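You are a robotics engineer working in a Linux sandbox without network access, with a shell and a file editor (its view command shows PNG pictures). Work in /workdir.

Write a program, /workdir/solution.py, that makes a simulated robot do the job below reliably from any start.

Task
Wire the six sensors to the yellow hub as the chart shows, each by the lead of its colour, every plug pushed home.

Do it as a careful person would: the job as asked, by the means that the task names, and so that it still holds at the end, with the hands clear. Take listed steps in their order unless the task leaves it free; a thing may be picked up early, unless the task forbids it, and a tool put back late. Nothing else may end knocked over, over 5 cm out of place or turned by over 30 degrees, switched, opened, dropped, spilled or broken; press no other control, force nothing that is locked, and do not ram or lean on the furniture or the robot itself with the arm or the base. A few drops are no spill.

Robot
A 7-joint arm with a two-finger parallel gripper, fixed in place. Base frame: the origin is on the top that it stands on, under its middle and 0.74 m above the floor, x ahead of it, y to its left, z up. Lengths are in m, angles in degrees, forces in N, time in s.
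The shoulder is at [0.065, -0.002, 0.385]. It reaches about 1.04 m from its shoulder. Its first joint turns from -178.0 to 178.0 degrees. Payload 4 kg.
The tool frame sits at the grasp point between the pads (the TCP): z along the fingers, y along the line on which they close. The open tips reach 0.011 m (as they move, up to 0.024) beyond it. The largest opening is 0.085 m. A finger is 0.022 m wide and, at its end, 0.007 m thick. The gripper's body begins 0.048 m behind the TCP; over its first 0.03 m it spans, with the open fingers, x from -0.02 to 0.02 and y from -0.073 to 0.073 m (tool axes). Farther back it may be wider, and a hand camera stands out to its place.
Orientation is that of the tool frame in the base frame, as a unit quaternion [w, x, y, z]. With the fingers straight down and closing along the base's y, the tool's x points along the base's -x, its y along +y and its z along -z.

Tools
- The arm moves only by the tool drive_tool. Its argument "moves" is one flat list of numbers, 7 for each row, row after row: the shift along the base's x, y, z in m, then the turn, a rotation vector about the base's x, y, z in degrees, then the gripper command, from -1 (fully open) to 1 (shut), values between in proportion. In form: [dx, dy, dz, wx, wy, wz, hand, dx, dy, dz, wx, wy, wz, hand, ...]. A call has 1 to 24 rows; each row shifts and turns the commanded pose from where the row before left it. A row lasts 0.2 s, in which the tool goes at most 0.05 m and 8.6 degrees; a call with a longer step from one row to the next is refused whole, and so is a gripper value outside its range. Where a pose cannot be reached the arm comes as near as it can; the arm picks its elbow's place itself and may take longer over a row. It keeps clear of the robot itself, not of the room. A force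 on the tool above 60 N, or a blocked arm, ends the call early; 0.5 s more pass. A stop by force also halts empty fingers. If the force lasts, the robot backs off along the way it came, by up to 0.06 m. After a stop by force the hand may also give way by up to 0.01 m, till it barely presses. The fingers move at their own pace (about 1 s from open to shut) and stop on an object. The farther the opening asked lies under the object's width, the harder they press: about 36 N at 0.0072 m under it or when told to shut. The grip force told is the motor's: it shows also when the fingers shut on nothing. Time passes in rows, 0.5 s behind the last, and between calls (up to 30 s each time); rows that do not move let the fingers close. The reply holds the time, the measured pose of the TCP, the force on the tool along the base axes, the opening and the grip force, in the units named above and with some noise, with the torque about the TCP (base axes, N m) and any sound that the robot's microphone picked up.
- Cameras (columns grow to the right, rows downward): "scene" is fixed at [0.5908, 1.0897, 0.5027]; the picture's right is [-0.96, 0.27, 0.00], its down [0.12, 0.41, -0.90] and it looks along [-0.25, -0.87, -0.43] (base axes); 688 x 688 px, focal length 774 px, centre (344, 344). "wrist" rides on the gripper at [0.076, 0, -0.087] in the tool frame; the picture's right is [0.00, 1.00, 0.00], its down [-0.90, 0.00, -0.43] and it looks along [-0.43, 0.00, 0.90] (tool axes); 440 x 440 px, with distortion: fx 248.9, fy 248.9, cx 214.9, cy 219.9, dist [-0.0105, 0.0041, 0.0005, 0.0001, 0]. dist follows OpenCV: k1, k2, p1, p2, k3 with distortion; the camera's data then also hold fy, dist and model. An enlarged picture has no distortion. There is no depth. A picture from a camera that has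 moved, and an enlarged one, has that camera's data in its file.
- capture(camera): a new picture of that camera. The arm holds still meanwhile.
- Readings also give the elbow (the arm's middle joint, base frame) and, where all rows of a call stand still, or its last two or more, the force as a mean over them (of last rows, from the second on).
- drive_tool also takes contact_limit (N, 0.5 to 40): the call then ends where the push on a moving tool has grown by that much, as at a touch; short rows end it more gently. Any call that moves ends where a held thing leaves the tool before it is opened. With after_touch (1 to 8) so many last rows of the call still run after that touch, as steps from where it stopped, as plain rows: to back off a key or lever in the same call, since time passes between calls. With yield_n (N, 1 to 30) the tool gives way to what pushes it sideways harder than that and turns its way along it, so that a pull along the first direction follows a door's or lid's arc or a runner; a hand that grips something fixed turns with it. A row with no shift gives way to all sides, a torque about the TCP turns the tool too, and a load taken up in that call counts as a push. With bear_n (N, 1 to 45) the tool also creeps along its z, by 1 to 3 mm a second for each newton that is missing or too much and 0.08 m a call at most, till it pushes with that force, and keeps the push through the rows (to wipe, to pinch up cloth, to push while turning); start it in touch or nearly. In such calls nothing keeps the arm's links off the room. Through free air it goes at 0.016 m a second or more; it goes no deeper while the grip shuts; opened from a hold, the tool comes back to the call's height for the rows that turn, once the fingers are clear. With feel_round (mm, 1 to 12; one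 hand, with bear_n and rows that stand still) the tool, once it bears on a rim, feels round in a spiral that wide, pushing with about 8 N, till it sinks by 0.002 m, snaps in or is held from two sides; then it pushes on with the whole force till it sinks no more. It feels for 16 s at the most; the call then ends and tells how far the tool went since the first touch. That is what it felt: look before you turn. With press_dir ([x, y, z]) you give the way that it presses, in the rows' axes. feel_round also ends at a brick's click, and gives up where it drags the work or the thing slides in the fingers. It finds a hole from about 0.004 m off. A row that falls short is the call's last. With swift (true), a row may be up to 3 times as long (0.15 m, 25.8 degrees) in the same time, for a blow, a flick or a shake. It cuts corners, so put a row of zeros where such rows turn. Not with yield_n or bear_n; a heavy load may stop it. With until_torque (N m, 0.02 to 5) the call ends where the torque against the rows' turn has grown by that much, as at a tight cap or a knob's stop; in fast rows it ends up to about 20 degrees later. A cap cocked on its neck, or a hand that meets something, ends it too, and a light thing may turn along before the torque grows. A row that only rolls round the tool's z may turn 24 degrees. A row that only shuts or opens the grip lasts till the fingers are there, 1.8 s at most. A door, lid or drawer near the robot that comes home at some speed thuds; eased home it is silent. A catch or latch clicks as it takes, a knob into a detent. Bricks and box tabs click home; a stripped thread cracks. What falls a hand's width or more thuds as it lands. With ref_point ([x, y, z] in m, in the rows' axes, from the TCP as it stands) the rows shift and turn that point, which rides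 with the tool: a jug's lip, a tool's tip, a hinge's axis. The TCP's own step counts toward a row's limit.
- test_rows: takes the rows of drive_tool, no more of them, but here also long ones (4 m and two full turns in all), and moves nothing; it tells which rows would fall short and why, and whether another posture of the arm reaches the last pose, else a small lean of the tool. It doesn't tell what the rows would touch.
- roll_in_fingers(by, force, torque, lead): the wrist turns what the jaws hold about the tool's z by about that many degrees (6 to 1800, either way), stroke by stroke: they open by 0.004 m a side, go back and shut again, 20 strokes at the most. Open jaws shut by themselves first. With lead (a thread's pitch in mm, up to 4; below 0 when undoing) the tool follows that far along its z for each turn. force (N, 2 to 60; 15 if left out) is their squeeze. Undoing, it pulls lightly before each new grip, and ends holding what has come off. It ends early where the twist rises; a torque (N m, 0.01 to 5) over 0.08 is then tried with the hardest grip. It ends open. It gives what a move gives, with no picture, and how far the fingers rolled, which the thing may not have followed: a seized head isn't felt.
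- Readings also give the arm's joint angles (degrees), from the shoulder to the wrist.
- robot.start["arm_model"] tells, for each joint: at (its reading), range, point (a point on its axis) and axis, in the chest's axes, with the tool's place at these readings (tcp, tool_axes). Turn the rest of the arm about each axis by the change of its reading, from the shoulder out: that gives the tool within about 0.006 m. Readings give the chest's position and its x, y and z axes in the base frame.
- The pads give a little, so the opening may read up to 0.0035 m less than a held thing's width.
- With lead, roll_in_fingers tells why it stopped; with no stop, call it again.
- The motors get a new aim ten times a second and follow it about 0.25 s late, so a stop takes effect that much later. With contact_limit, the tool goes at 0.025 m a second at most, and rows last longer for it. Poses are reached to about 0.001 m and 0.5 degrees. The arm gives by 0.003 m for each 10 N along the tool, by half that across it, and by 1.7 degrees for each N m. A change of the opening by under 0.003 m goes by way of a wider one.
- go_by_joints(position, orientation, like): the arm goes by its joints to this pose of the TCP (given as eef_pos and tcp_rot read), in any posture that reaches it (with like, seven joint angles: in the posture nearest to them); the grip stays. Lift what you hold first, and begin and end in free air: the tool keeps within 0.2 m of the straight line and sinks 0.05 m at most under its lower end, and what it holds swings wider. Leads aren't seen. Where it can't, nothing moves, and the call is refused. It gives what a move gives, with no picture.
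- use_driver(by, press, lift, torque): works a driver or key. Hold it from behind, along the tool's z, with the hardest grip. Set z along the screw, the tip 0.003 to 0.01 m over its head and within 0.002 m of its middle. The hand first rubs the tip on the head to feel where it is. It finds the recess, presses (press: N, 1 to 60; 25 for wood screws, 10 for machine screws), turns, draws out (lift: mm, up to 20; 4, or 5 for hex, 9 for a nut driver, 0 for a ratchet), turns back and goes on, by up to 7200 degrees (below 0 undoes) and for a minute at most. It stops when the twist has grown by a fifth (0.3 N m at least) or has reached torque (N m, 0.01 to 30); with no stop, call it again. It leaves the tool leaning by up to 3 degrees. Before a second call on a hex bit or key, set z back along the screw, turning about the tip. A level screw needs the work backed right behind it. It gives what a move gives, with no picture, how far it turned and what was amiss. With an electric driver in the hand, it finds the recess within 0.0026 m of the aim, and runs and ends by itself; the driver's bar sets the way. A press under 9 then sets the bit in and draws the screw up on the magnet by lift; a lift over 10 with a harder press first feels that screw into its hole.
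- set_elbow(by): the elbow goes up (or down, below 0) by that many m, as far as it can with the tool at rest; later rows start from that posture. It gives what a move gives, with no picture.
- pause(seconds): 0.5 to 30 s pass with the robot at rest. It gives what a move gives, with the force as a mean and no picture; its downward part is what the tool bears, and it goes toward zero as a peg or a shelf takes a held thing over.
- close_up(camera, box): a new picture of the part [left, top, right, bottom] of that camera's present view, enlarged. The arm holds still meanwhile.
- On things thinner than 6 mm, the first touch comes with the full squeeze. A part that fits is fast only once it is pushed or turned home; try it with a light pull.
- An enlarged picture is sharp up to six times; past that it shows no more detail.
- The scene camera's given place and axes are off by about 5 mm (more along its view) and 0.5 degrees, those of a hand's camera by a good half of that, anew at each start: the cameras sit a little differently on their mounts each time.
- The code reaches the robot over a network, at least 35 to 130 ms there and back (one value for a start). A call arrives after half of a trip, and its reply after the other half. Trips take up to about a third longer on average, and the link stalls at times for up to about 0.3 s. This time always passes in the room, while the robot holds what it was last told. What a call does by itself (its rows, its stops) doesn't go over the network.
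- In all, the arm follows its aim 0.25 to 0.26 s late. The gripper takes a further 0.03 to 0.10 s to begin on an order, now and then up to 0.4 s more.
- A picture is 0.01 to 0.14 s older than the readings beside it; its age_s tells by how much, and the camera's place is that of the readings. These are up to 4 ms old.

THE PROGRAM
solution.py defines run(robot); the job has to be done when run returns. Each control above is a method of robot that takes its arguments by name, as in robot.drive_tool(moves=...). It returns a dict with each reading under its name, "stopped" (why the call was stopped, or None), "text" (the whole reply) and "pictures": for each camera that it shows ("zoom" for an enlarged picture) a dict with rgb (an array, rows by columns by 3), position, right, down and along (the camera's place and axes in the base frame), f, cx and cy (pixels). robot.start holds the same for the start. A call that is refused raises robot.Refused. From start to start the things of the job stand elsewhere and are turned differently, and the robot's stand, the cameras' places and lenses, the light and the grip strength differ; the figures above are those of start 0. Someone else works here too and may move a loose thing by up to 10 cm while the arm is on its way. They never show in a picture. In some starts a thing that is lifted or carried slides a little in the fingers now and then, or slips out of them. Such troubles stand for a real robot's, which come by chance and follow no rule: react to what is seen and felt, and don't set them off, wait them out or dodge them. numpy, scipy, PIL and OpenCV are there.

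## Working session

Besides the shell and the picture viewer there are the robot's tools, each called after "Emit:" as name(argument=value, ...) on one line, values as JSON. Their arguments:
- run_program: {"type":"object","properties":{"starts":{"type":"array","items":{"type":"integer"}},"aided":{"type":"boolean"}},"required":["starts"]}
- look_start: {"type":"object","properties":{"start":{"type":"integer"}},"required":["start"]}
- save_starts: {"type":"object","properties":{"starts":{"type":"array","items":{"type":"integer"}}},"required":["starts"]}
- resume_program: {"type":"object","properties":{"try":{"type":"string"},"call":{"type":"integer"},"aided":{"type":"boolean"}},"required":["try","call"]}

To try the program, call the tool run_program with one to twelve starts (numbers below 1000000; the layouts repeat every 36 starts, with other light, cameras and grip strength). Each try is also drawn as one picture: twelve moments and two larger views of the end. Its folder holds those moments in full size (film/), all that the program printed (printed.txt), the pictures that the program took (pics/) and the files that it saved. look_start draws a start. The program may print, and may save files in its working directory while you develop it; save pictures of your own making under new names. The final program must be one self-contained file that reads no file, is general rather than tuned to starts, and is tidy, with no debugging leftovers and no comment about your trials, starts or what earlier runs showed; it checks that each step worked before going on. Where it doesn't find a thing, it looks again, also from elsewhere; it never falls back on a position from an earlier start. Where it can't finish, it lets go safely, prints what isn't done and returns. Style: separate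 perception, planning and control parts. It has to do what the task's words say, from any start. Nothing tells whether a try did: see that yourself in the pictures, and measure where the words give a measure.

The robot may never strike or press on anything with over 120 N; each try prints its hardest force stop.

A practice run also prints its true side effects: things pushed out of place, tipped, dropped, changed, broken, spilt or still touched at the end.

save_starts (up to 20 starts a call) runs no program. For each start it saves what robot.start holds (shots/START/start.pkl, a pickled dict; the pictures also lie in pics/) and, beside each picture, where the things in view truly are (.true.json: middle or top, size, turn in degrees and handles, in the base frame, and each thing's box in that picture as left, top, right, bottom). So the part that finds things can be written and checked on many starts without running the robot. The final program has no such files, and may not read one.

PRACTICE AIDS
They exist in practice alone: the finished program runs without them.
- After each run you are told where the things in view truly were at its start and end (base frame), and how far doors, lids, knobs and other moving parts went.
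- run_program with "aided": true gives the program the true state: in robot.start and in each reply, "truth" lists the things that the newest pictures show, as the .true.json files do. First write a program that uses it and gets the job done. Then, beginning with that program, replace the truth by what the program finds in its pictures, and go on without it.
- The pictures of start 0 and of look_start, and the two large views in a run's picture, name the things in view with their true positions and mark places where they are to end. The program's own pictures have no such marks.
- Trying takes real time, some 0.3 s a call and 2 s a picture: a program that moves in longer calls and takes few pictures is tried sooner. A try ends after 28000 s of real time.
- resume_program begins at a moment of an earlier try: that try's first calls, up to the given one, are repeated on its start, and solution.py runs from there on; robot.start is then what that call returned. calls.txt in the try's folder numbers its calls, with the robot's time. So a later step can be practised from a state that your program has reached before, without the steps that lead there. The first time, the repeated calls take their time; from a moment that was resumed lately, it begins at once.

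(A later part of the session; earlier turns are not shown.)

View /workdir/v/scenes0.jpg

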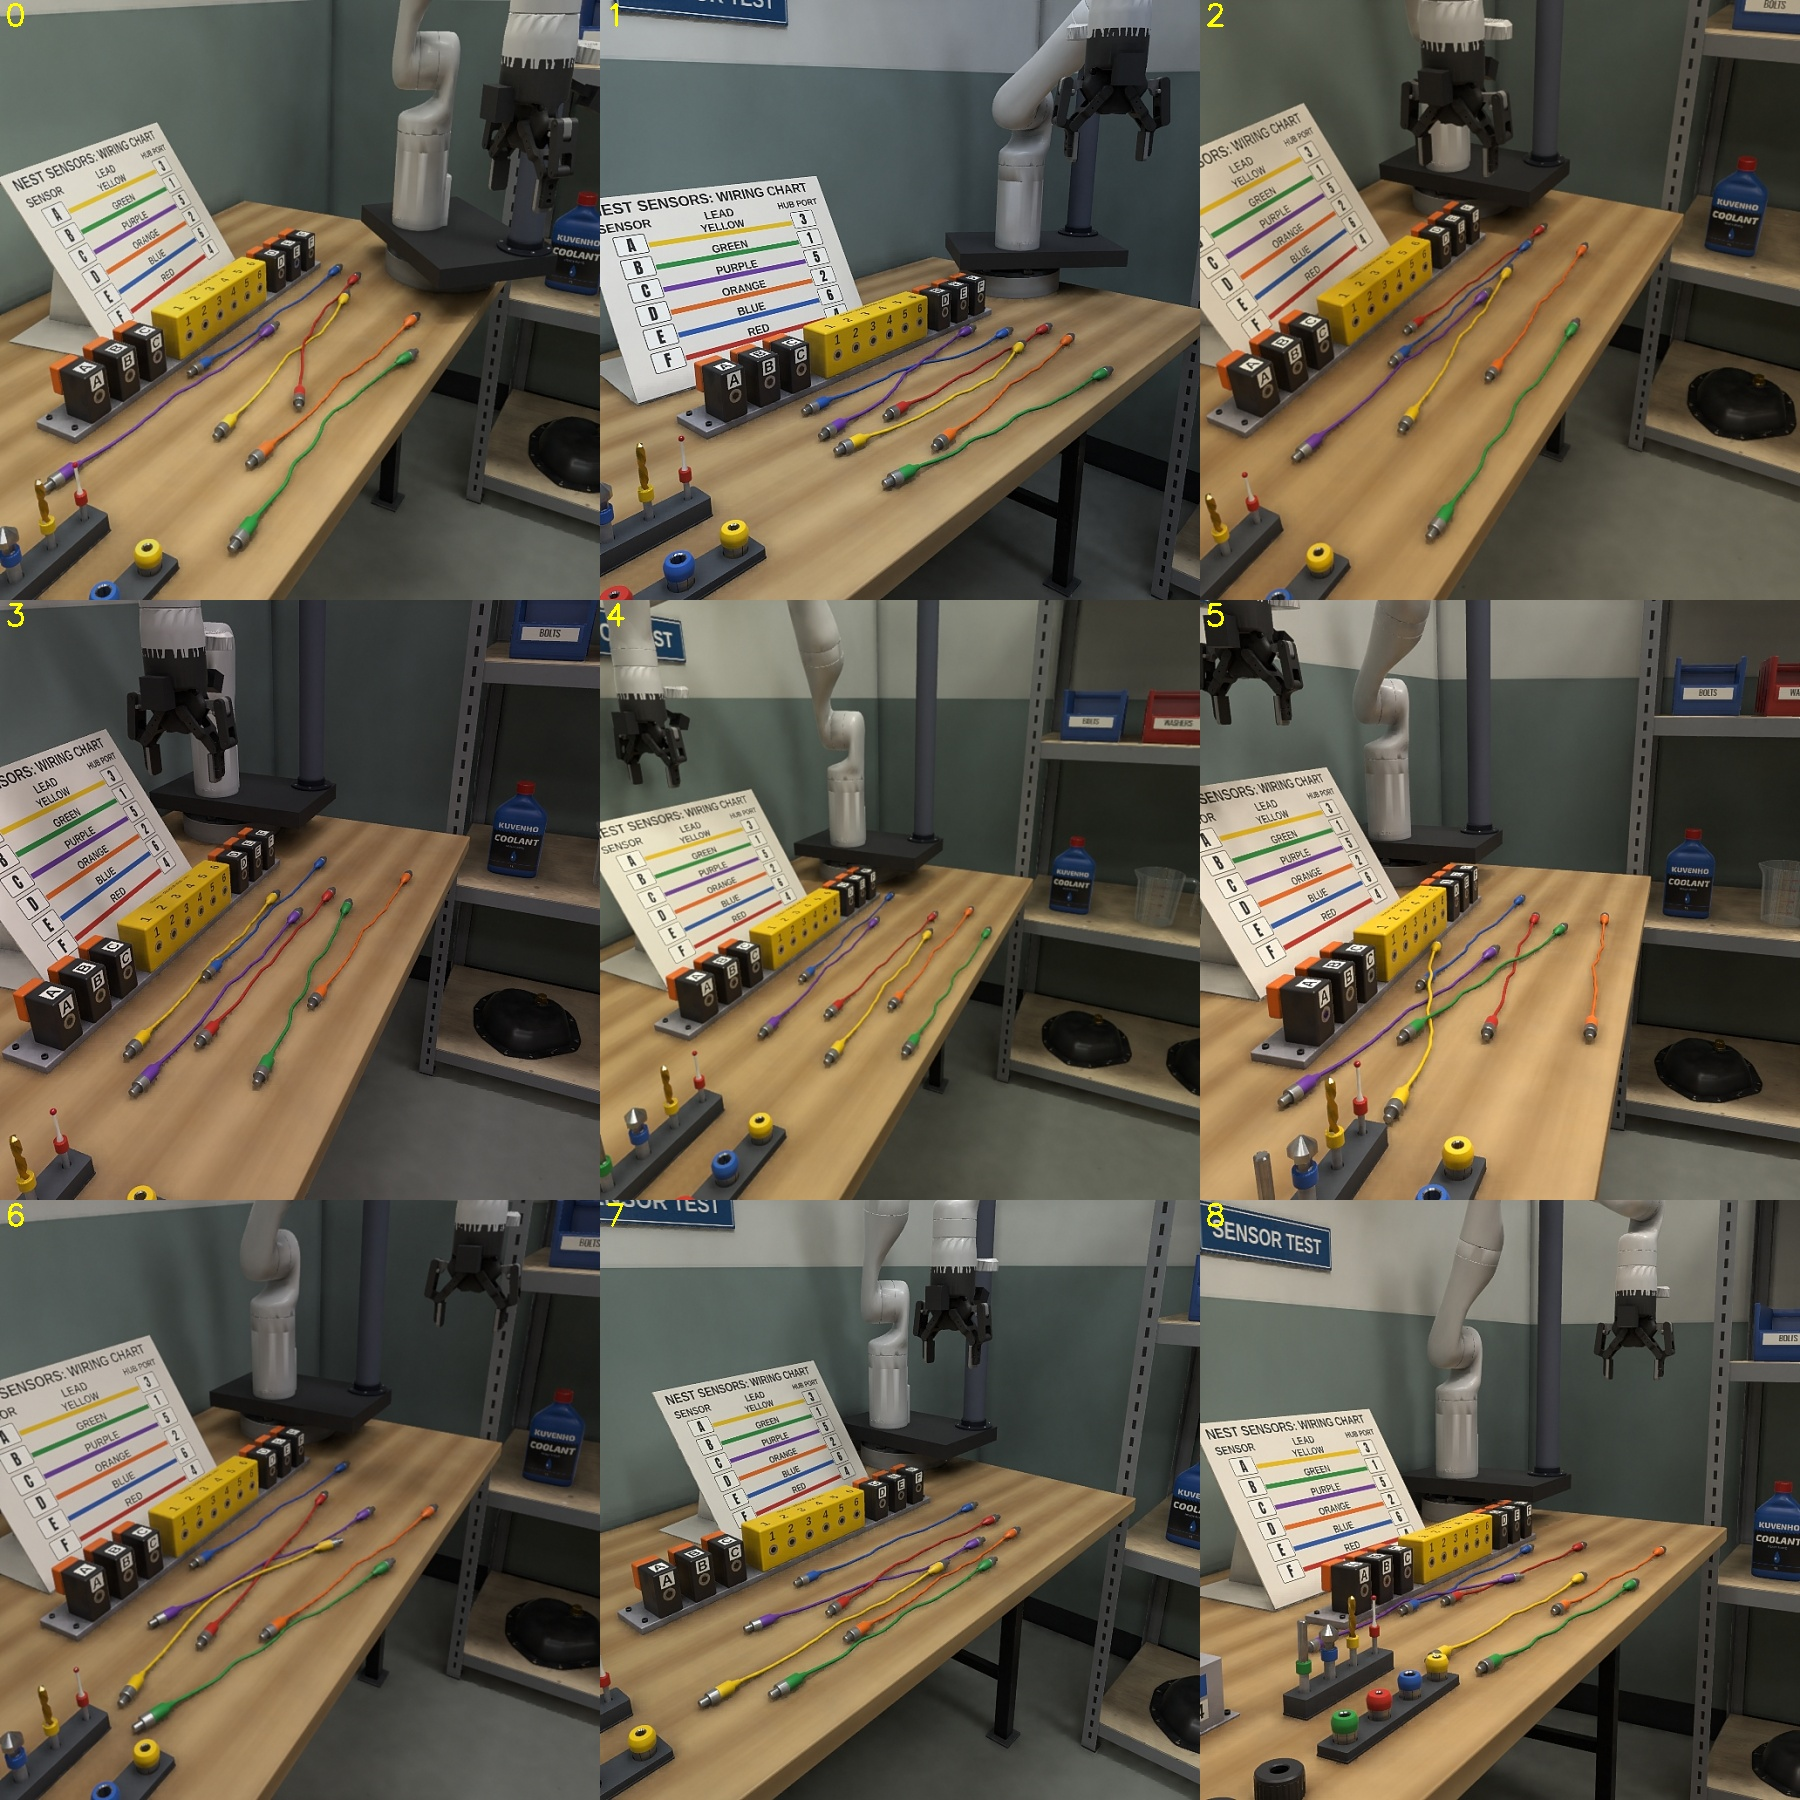

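View /workdir/v/scenes1.jpg

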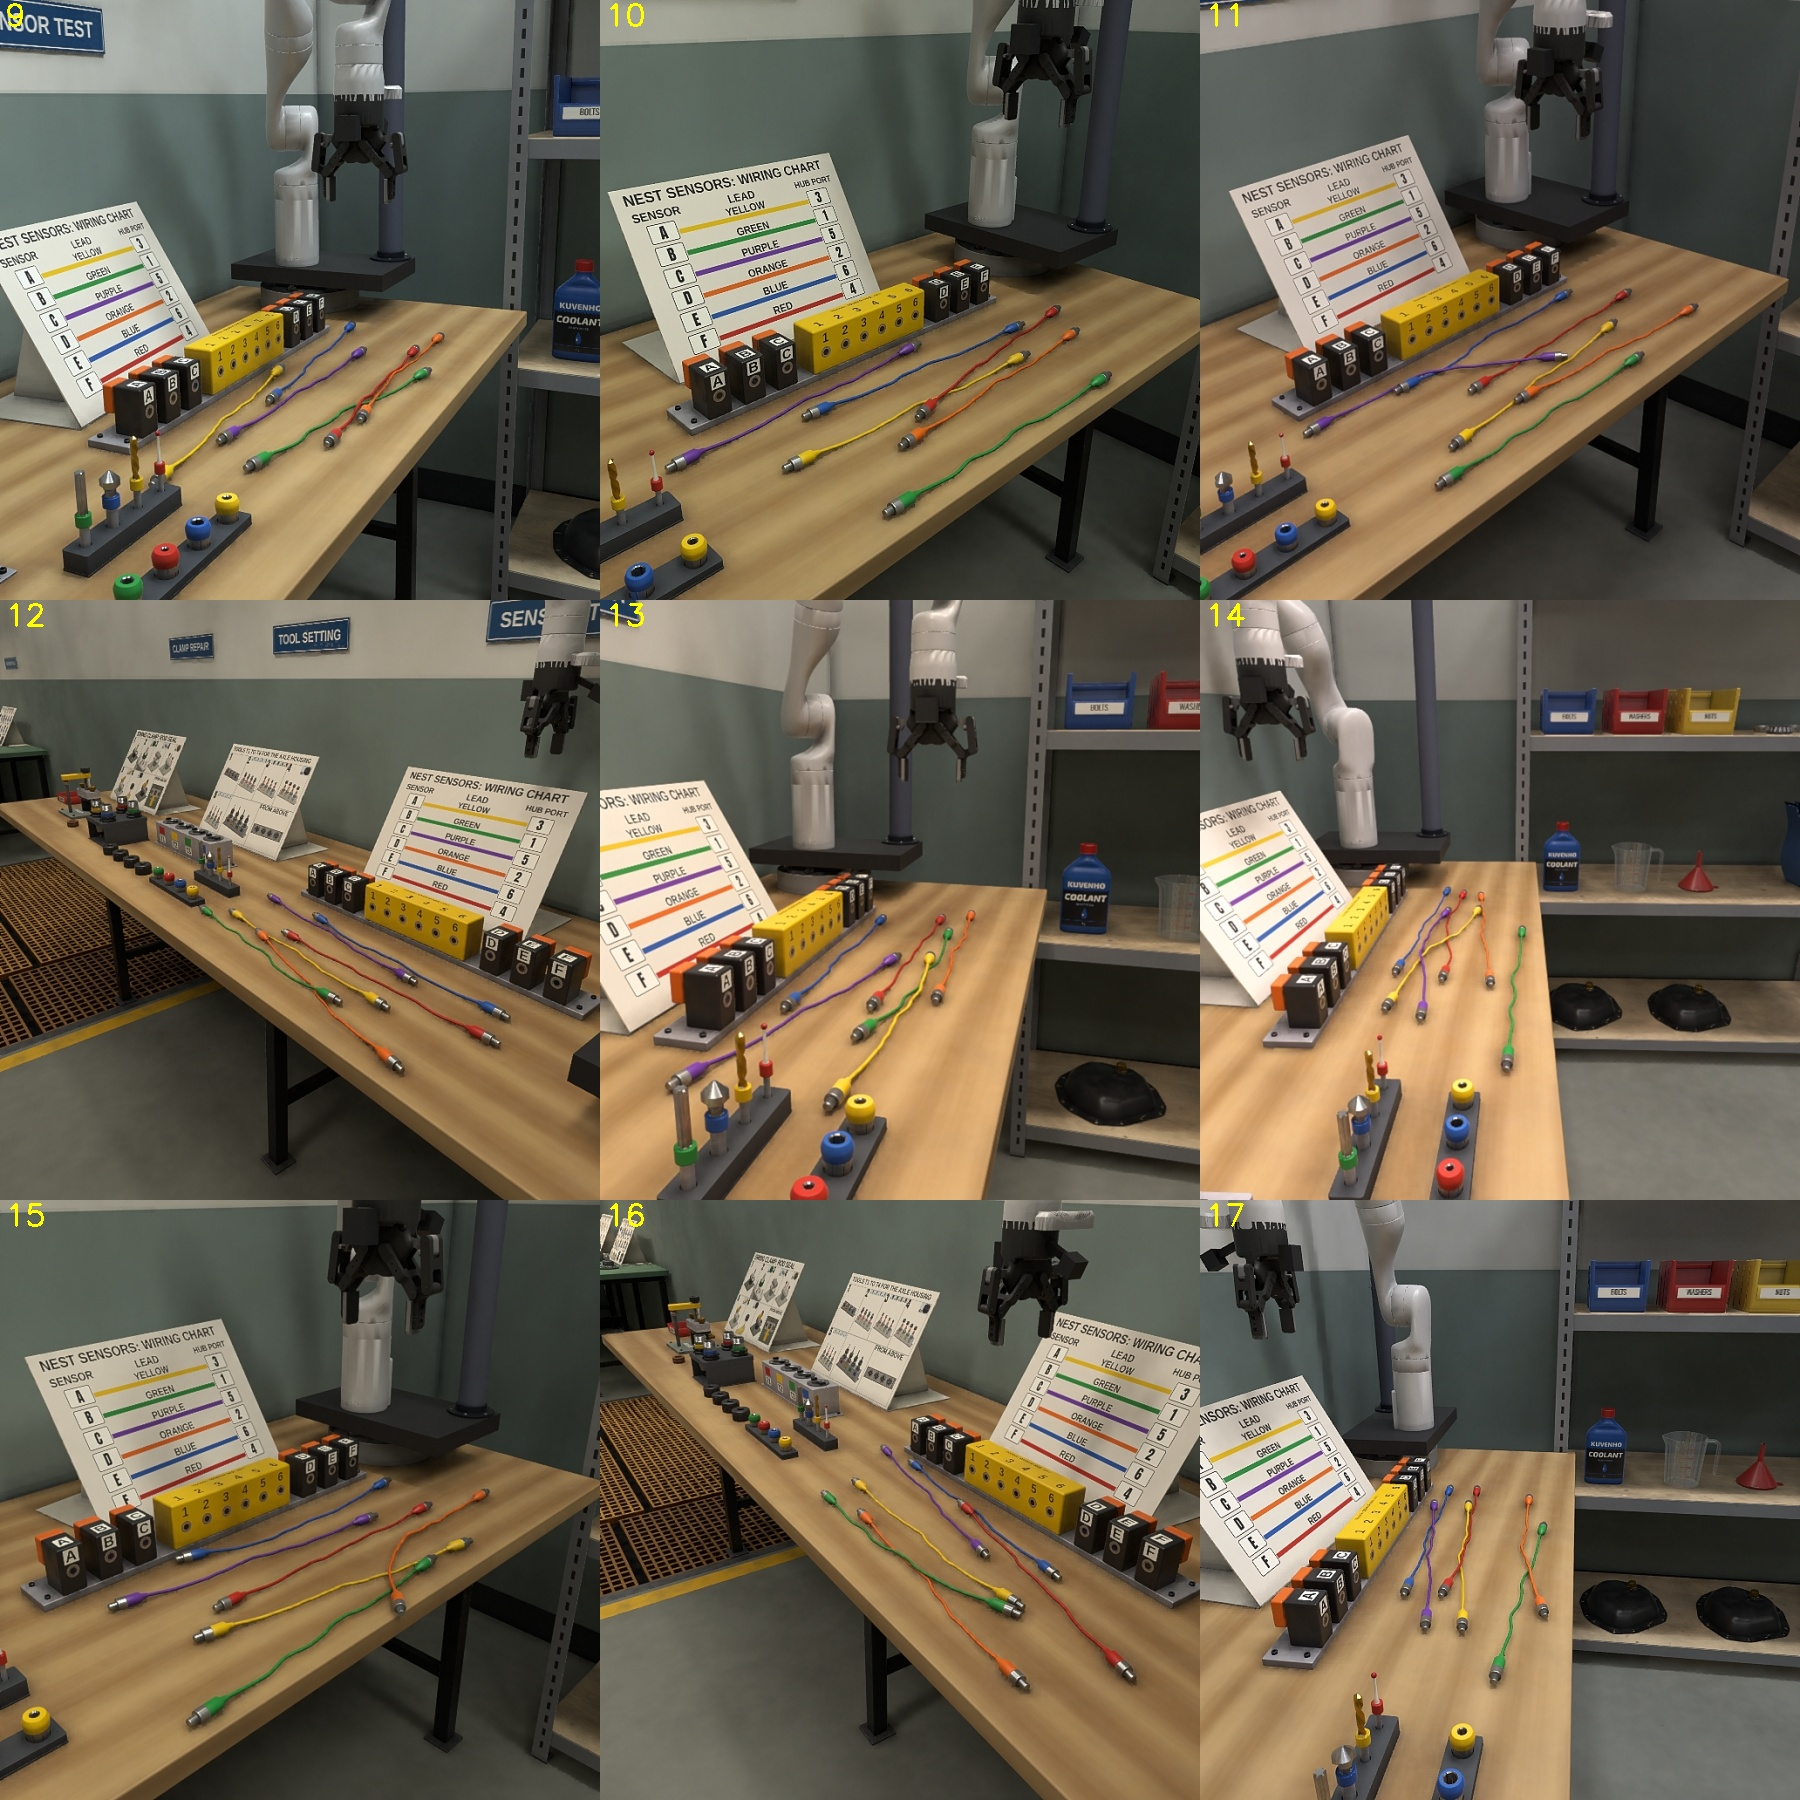

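View /workdir/v/scenes2.jpg

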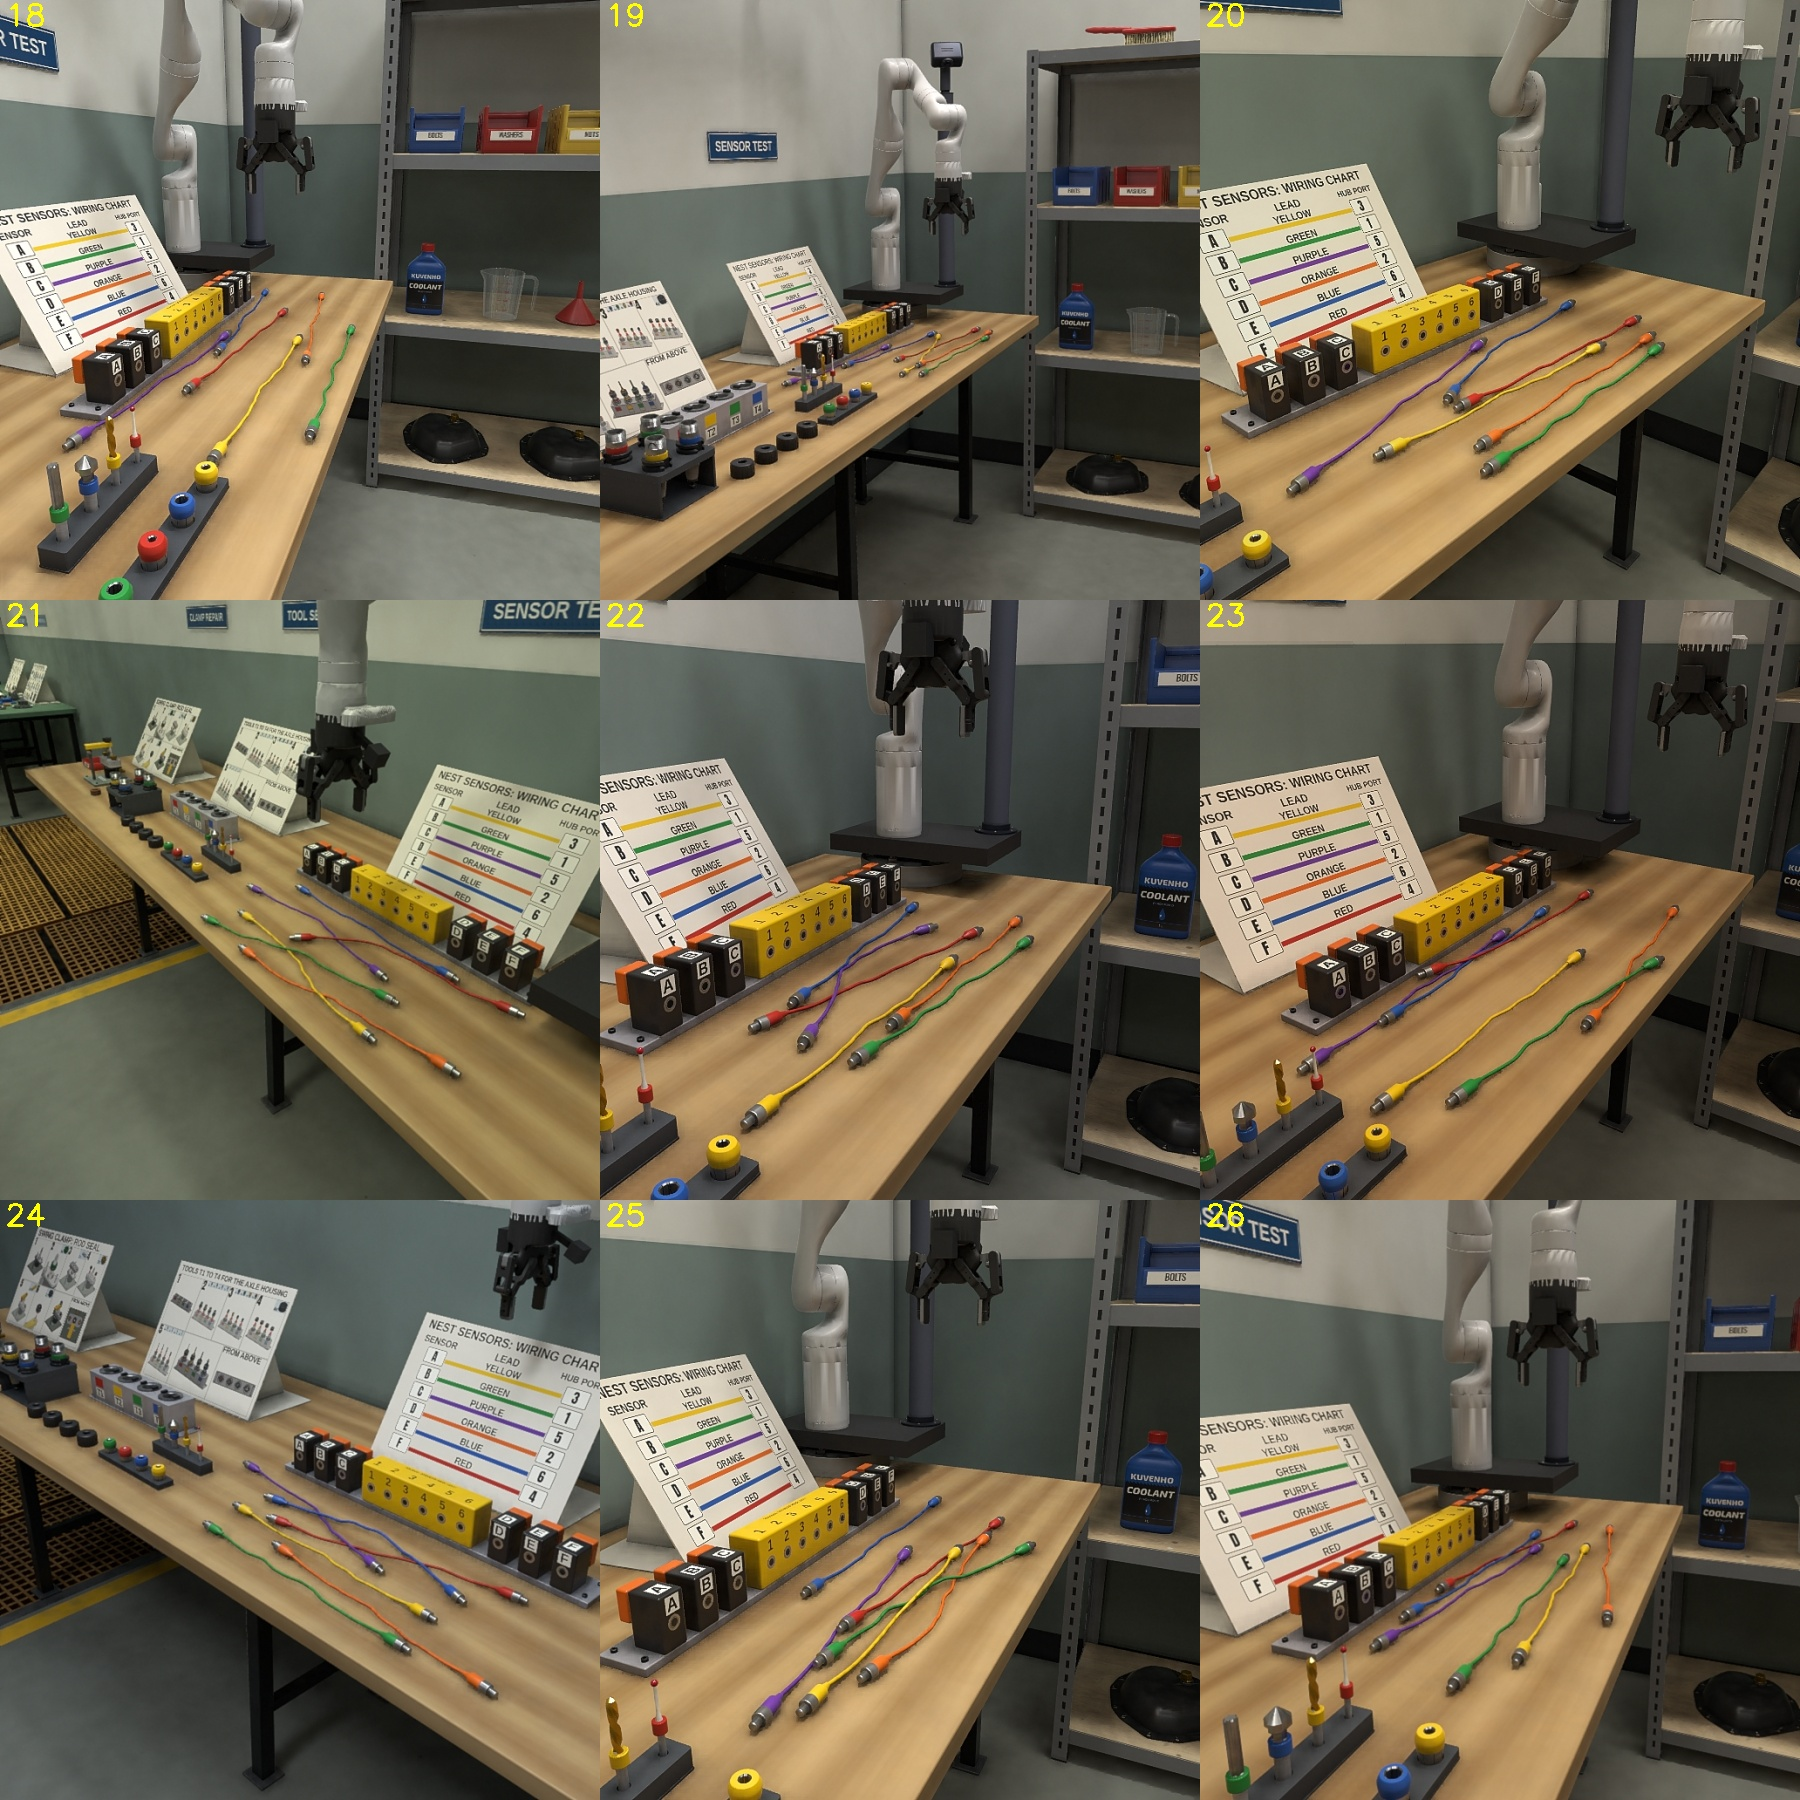

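View /workdir/v/scenes3.jpg

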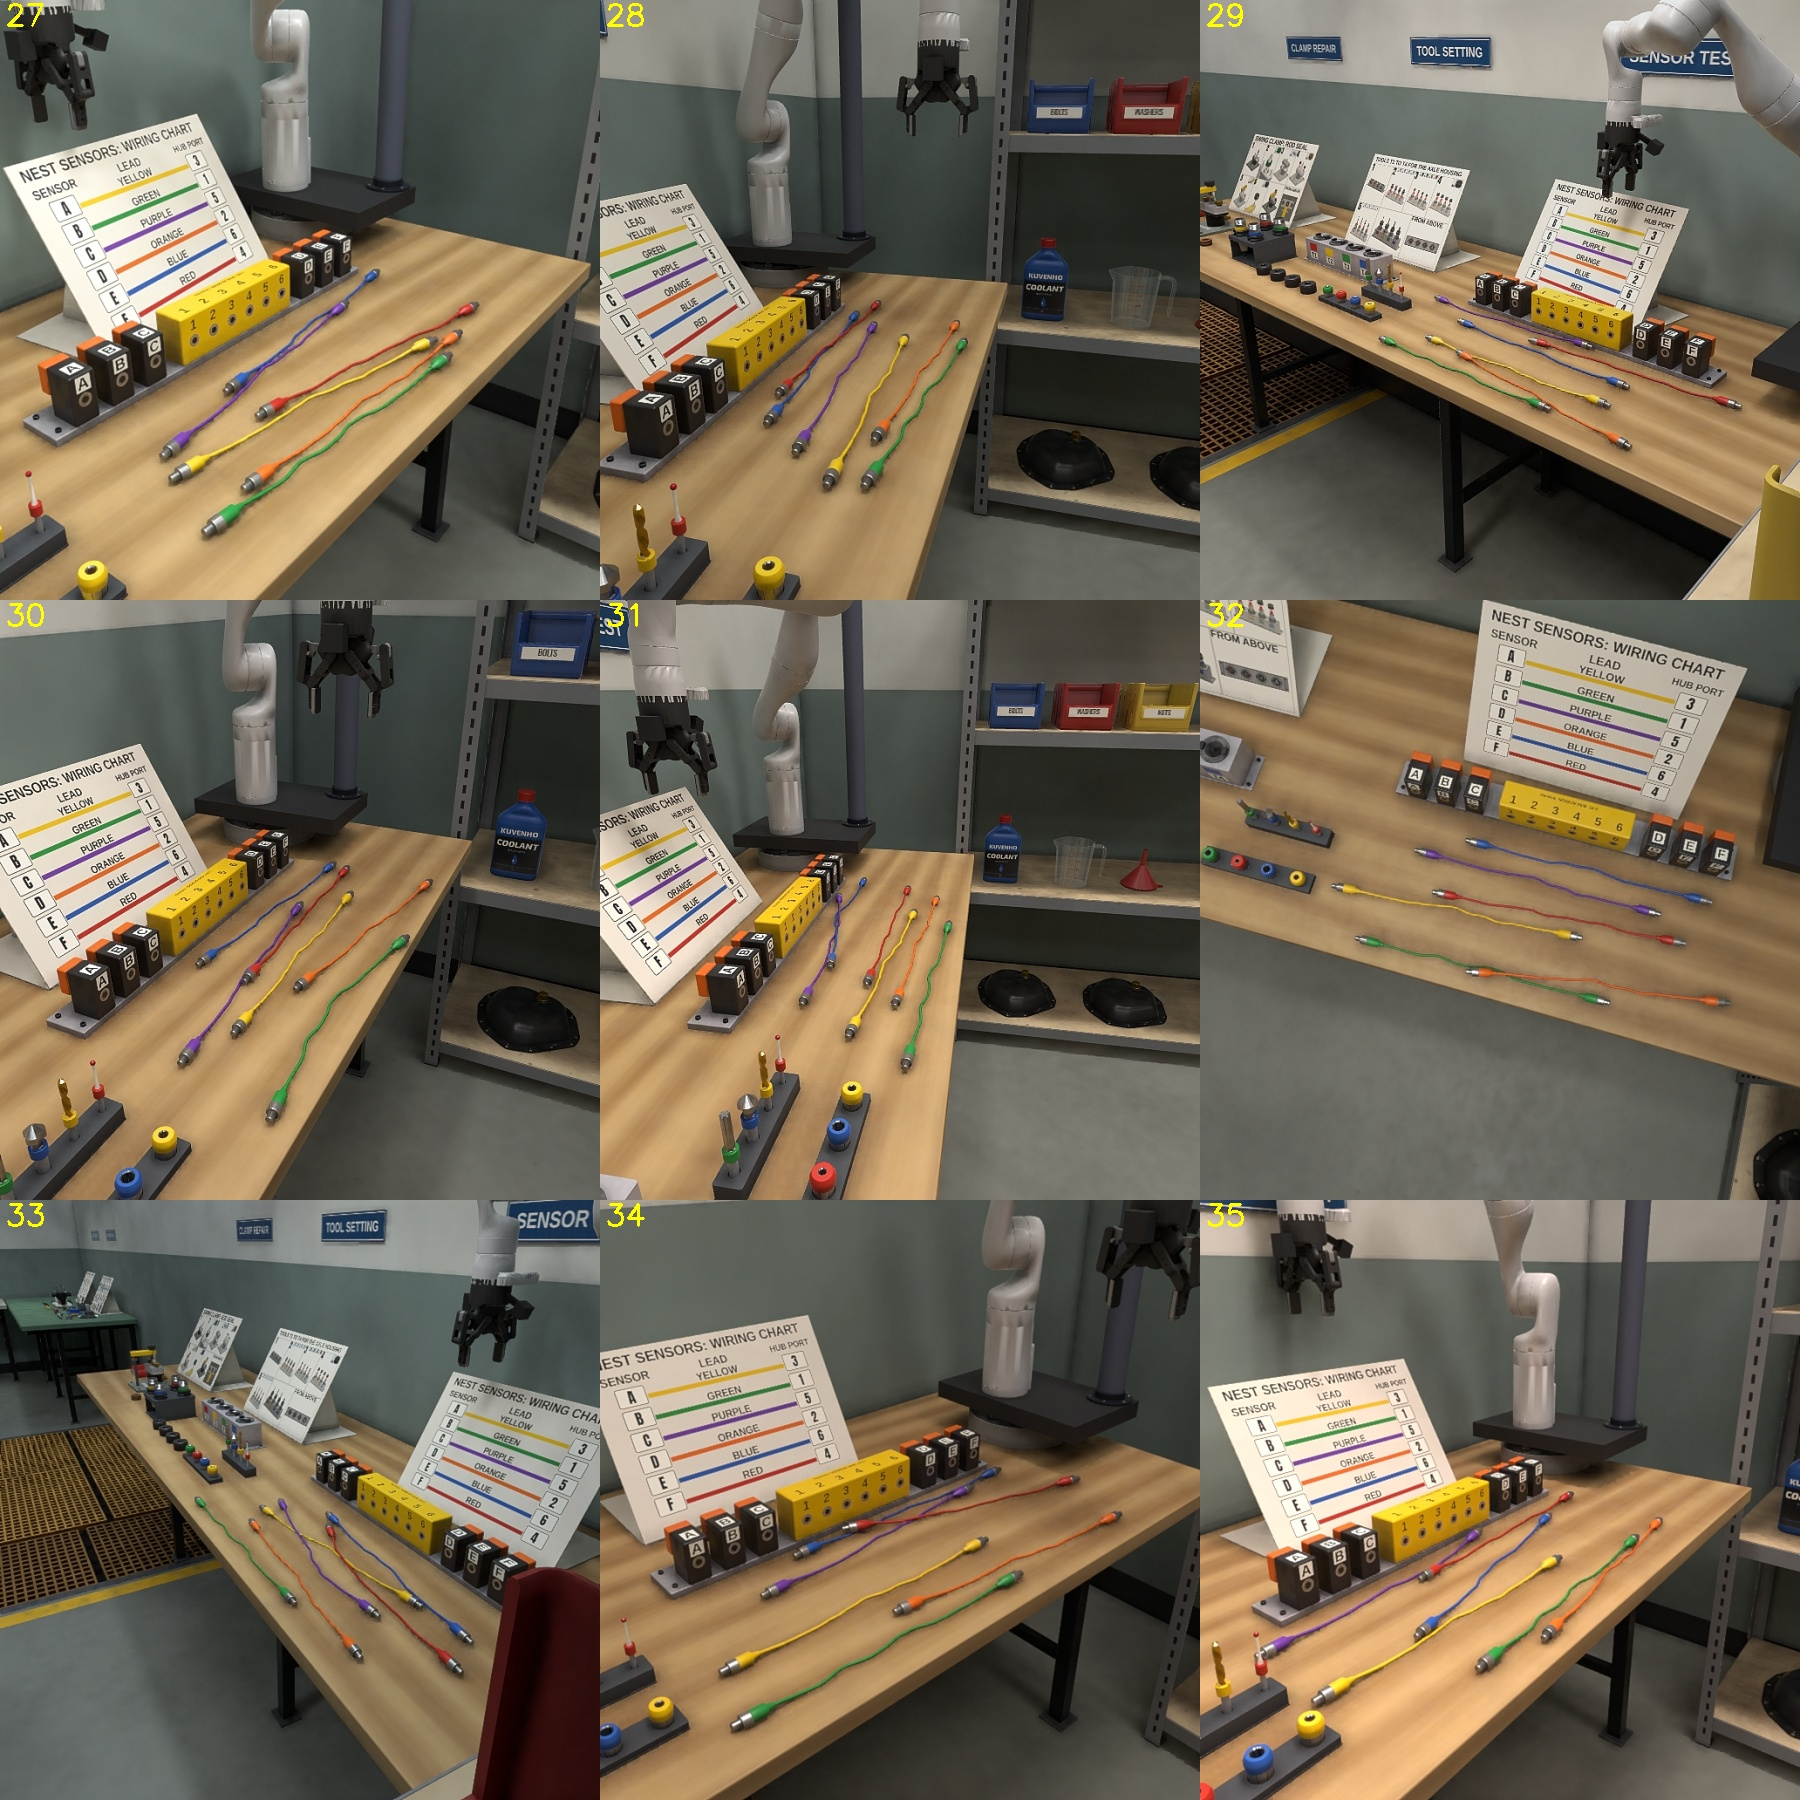

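```bash
cd /workdir; python3 -c "
import json, numpy as np
names=set()
for s in range(36):
    T=json.load(open(f'shots/{s}/pics/000_scene.true.json'))['things']+json.load(open(f'shots/{s}/pics/000_wrist.true.json'))['things']
    for t in T: names.add(t['name'])
    P={tuple(t['centre']):t for t in T if 'plug' in t['name']}
    c=np.array(list(P))
    r=np.hypot(c[:,0],c[:,1])
    print(s,len(P),'mean',c.mean(0).round(3),'r',r.min().round(2),r.max().round(2),'yaw',np.median([t['yaw'] for t in P.values()]),'z',c[:,2].max(), 'tilt',min(t['tilt'] for t in P.values()))
print(names)
"
```

```text
0 10 mean [0.383 0.281 0.008] r 0.21 0.81 yaw 127.0 z 0.008 tilt 90
1 10 mean [ 0.53  -0.193  0.008] r 0.34 0.82 yaw 45.0 z 0.008 tilt 90
2 10 mean [0.463 0.296 0.008] r 0.27 0.9 yaw 87.5 z 0.008 tilt 90
3 10 mean [0.443 0.327 0.008] r 0.29 0.81 yaw 86.0 z 0.008 tilt 90
4 10 mean [0.45  0.307 0.008] r 0.23 0.81 yaw 89.0 z 0.008 tilt 90
5 10 mean [0.504 0.357 0.008] r 0.35 0.9 yaw 83.0 z 0.009 tilt 84
6 10 mean [0.518 0.299 0.008] r 0.26 0.9 yaw 80.0 z 0.008 tilt 90
7 10 mean [0.519 0.413 0.008] r 0.38 0.95 yaw 85.0 z 0.008 tilt 90
8 10 mean [0.552 0.394 0.008] r 0.38 0.95 yaw 82.0 z 0.008 tilt 90
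9 10 mean [0.522 0.267 0.008] r 0.25 0.91 yaw 84.0 z 0.008 tilt 88
10 10 mean [0.538 0.293 0.008] r 0.37 0.89 yaw 85.0 z 0.008 tilt 90
11 10 mean [0.467 0.406 0.008] r 0.35 0.89 yaw 84.5 z 0.008 tilt 88
12 10 mean [0.589 0.153 0.008] r 0.3 0.9 yaw 82.5 z 0.008 tilt 90
13 10 mean [0.571 0.316 0.008] r 0.37 0.97 yaw 82.5 z 0.008 tilt 88
14 10 mean [0.467 0.3   0.008] r 0.28 0.9 yaw 81.0 z 0.008 tilt 90
15 10 mean [0.434 0.269 0.008] r 0.22 0.85 yaw 82.5 z 0.008 tilt 89
16 10 mean [0.534 0.387 0.008] r 0.47 0.89 yaw 78.5 z 0.008 tilt 90
17 10 mean [ 0.29  -0.462  0.008] r 0.26 0.85 yaw 0.0 z 0.008 tilt 89
18 10 mean [0.481 0.383 0.008] r 0.27 0.94 yaw 88.5 z 0.008 tilt 90
19 10 mean [0.497 0.292 0.008] r 0.36 0.87 yaw 76.5 z 0.008 tilt 90
20 10 mean [0.503 0.36  0.008] r 0.31 0.91 yaw 87.5 z 0.008 tilt 90
21 10 mean [0.469 0.32  0.008] r 0.34 0.81 yaw 92.5 z 0.008 tilt 90
22 10 mean [0.522 0.251 0.008] r 0.27 0.91 yaw 85.0 z 0.008 tilt 90
23 10 mean [0.539 0.295 0.008] r 0.35 0.88 yaw 84.0 z 0.008 tilt 88
24 10 mean [0.546 0.411 0.008] r 0.49 0.93 yaw 82.5 z 0.008 tilt 88
25 10 mean [0.537 0.396 0.008] r 0.35 0.93 yaw 85.0 z 0.008 tilt 90
26 10 mean [0.47  0.29  0.008] r 0.32 0.83 yaw 88.5 z 0.008 tilt 90
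27 10 mean [0.489 0.403 0.008] r 0.32 0.9 yaw 83.0 z 0.008 tilt 90
28 10 mean [0.519 0.41  0.008] r 0.39 0.9 yaw 90.0 z 0.008 tilt 90
29 10 mean [0.562 0.356 0.008] r 0.45 0.93 yaw 85.0 z 0.008 tilt 90
30 10 mean [0.464 0.318 0.008] r 0.27 0.9 yaw 83.5 z 0.008 tilt 90
31 10 mean [0.49  0.351 0.008] r 0.29 0.92 yaw 82.5 z 0.008 tilt 88
32 10 mean [0.478 0.412 0.008] r 0.35 0.93 yaw 87.5 z 0.008 tilt 89
33 10 mean [0.516 0.27  0.008] r 0.29 0.91 yaw 87.5 z 0.008 tilt 90
34 10 mean [0.531 0.246 0.008] r 0.25 0.94 yaw 84.5 z 0.008 tilt 90
35 10 mean [0.571 0.306 0.008] r 0.39 0.94 yaw 90.5 z 0.008 tilt 90
{'purple lead', 'blue lead', 'yellow plug', 'orange lead', 'purple plug', 'yellow lead', 'blue plug', 'green plug', 'orange plug', 'red lead', 'green lead'}
```

```bash
cd /workdir; python3 -c "
import pickle, numpy as np, cv2
ims=[]
for s in range(0,36,3):
    d=pickle.load(open(f'shots/{s}/start.pkl','rb'))
    im=d['pictures']['wrist']['rgb'][:,:,::-1].copy()
    cv2.putText(im,str(s),(5,25),0,1,(0,255,255),2)
    ims.append(im)
cv2.imwrite(f'v/wr.jpg',np.vstack([np.hstack(ims[i*4:i*4+4]) for i in range(3)]))
"
```

```text
(no output)
```

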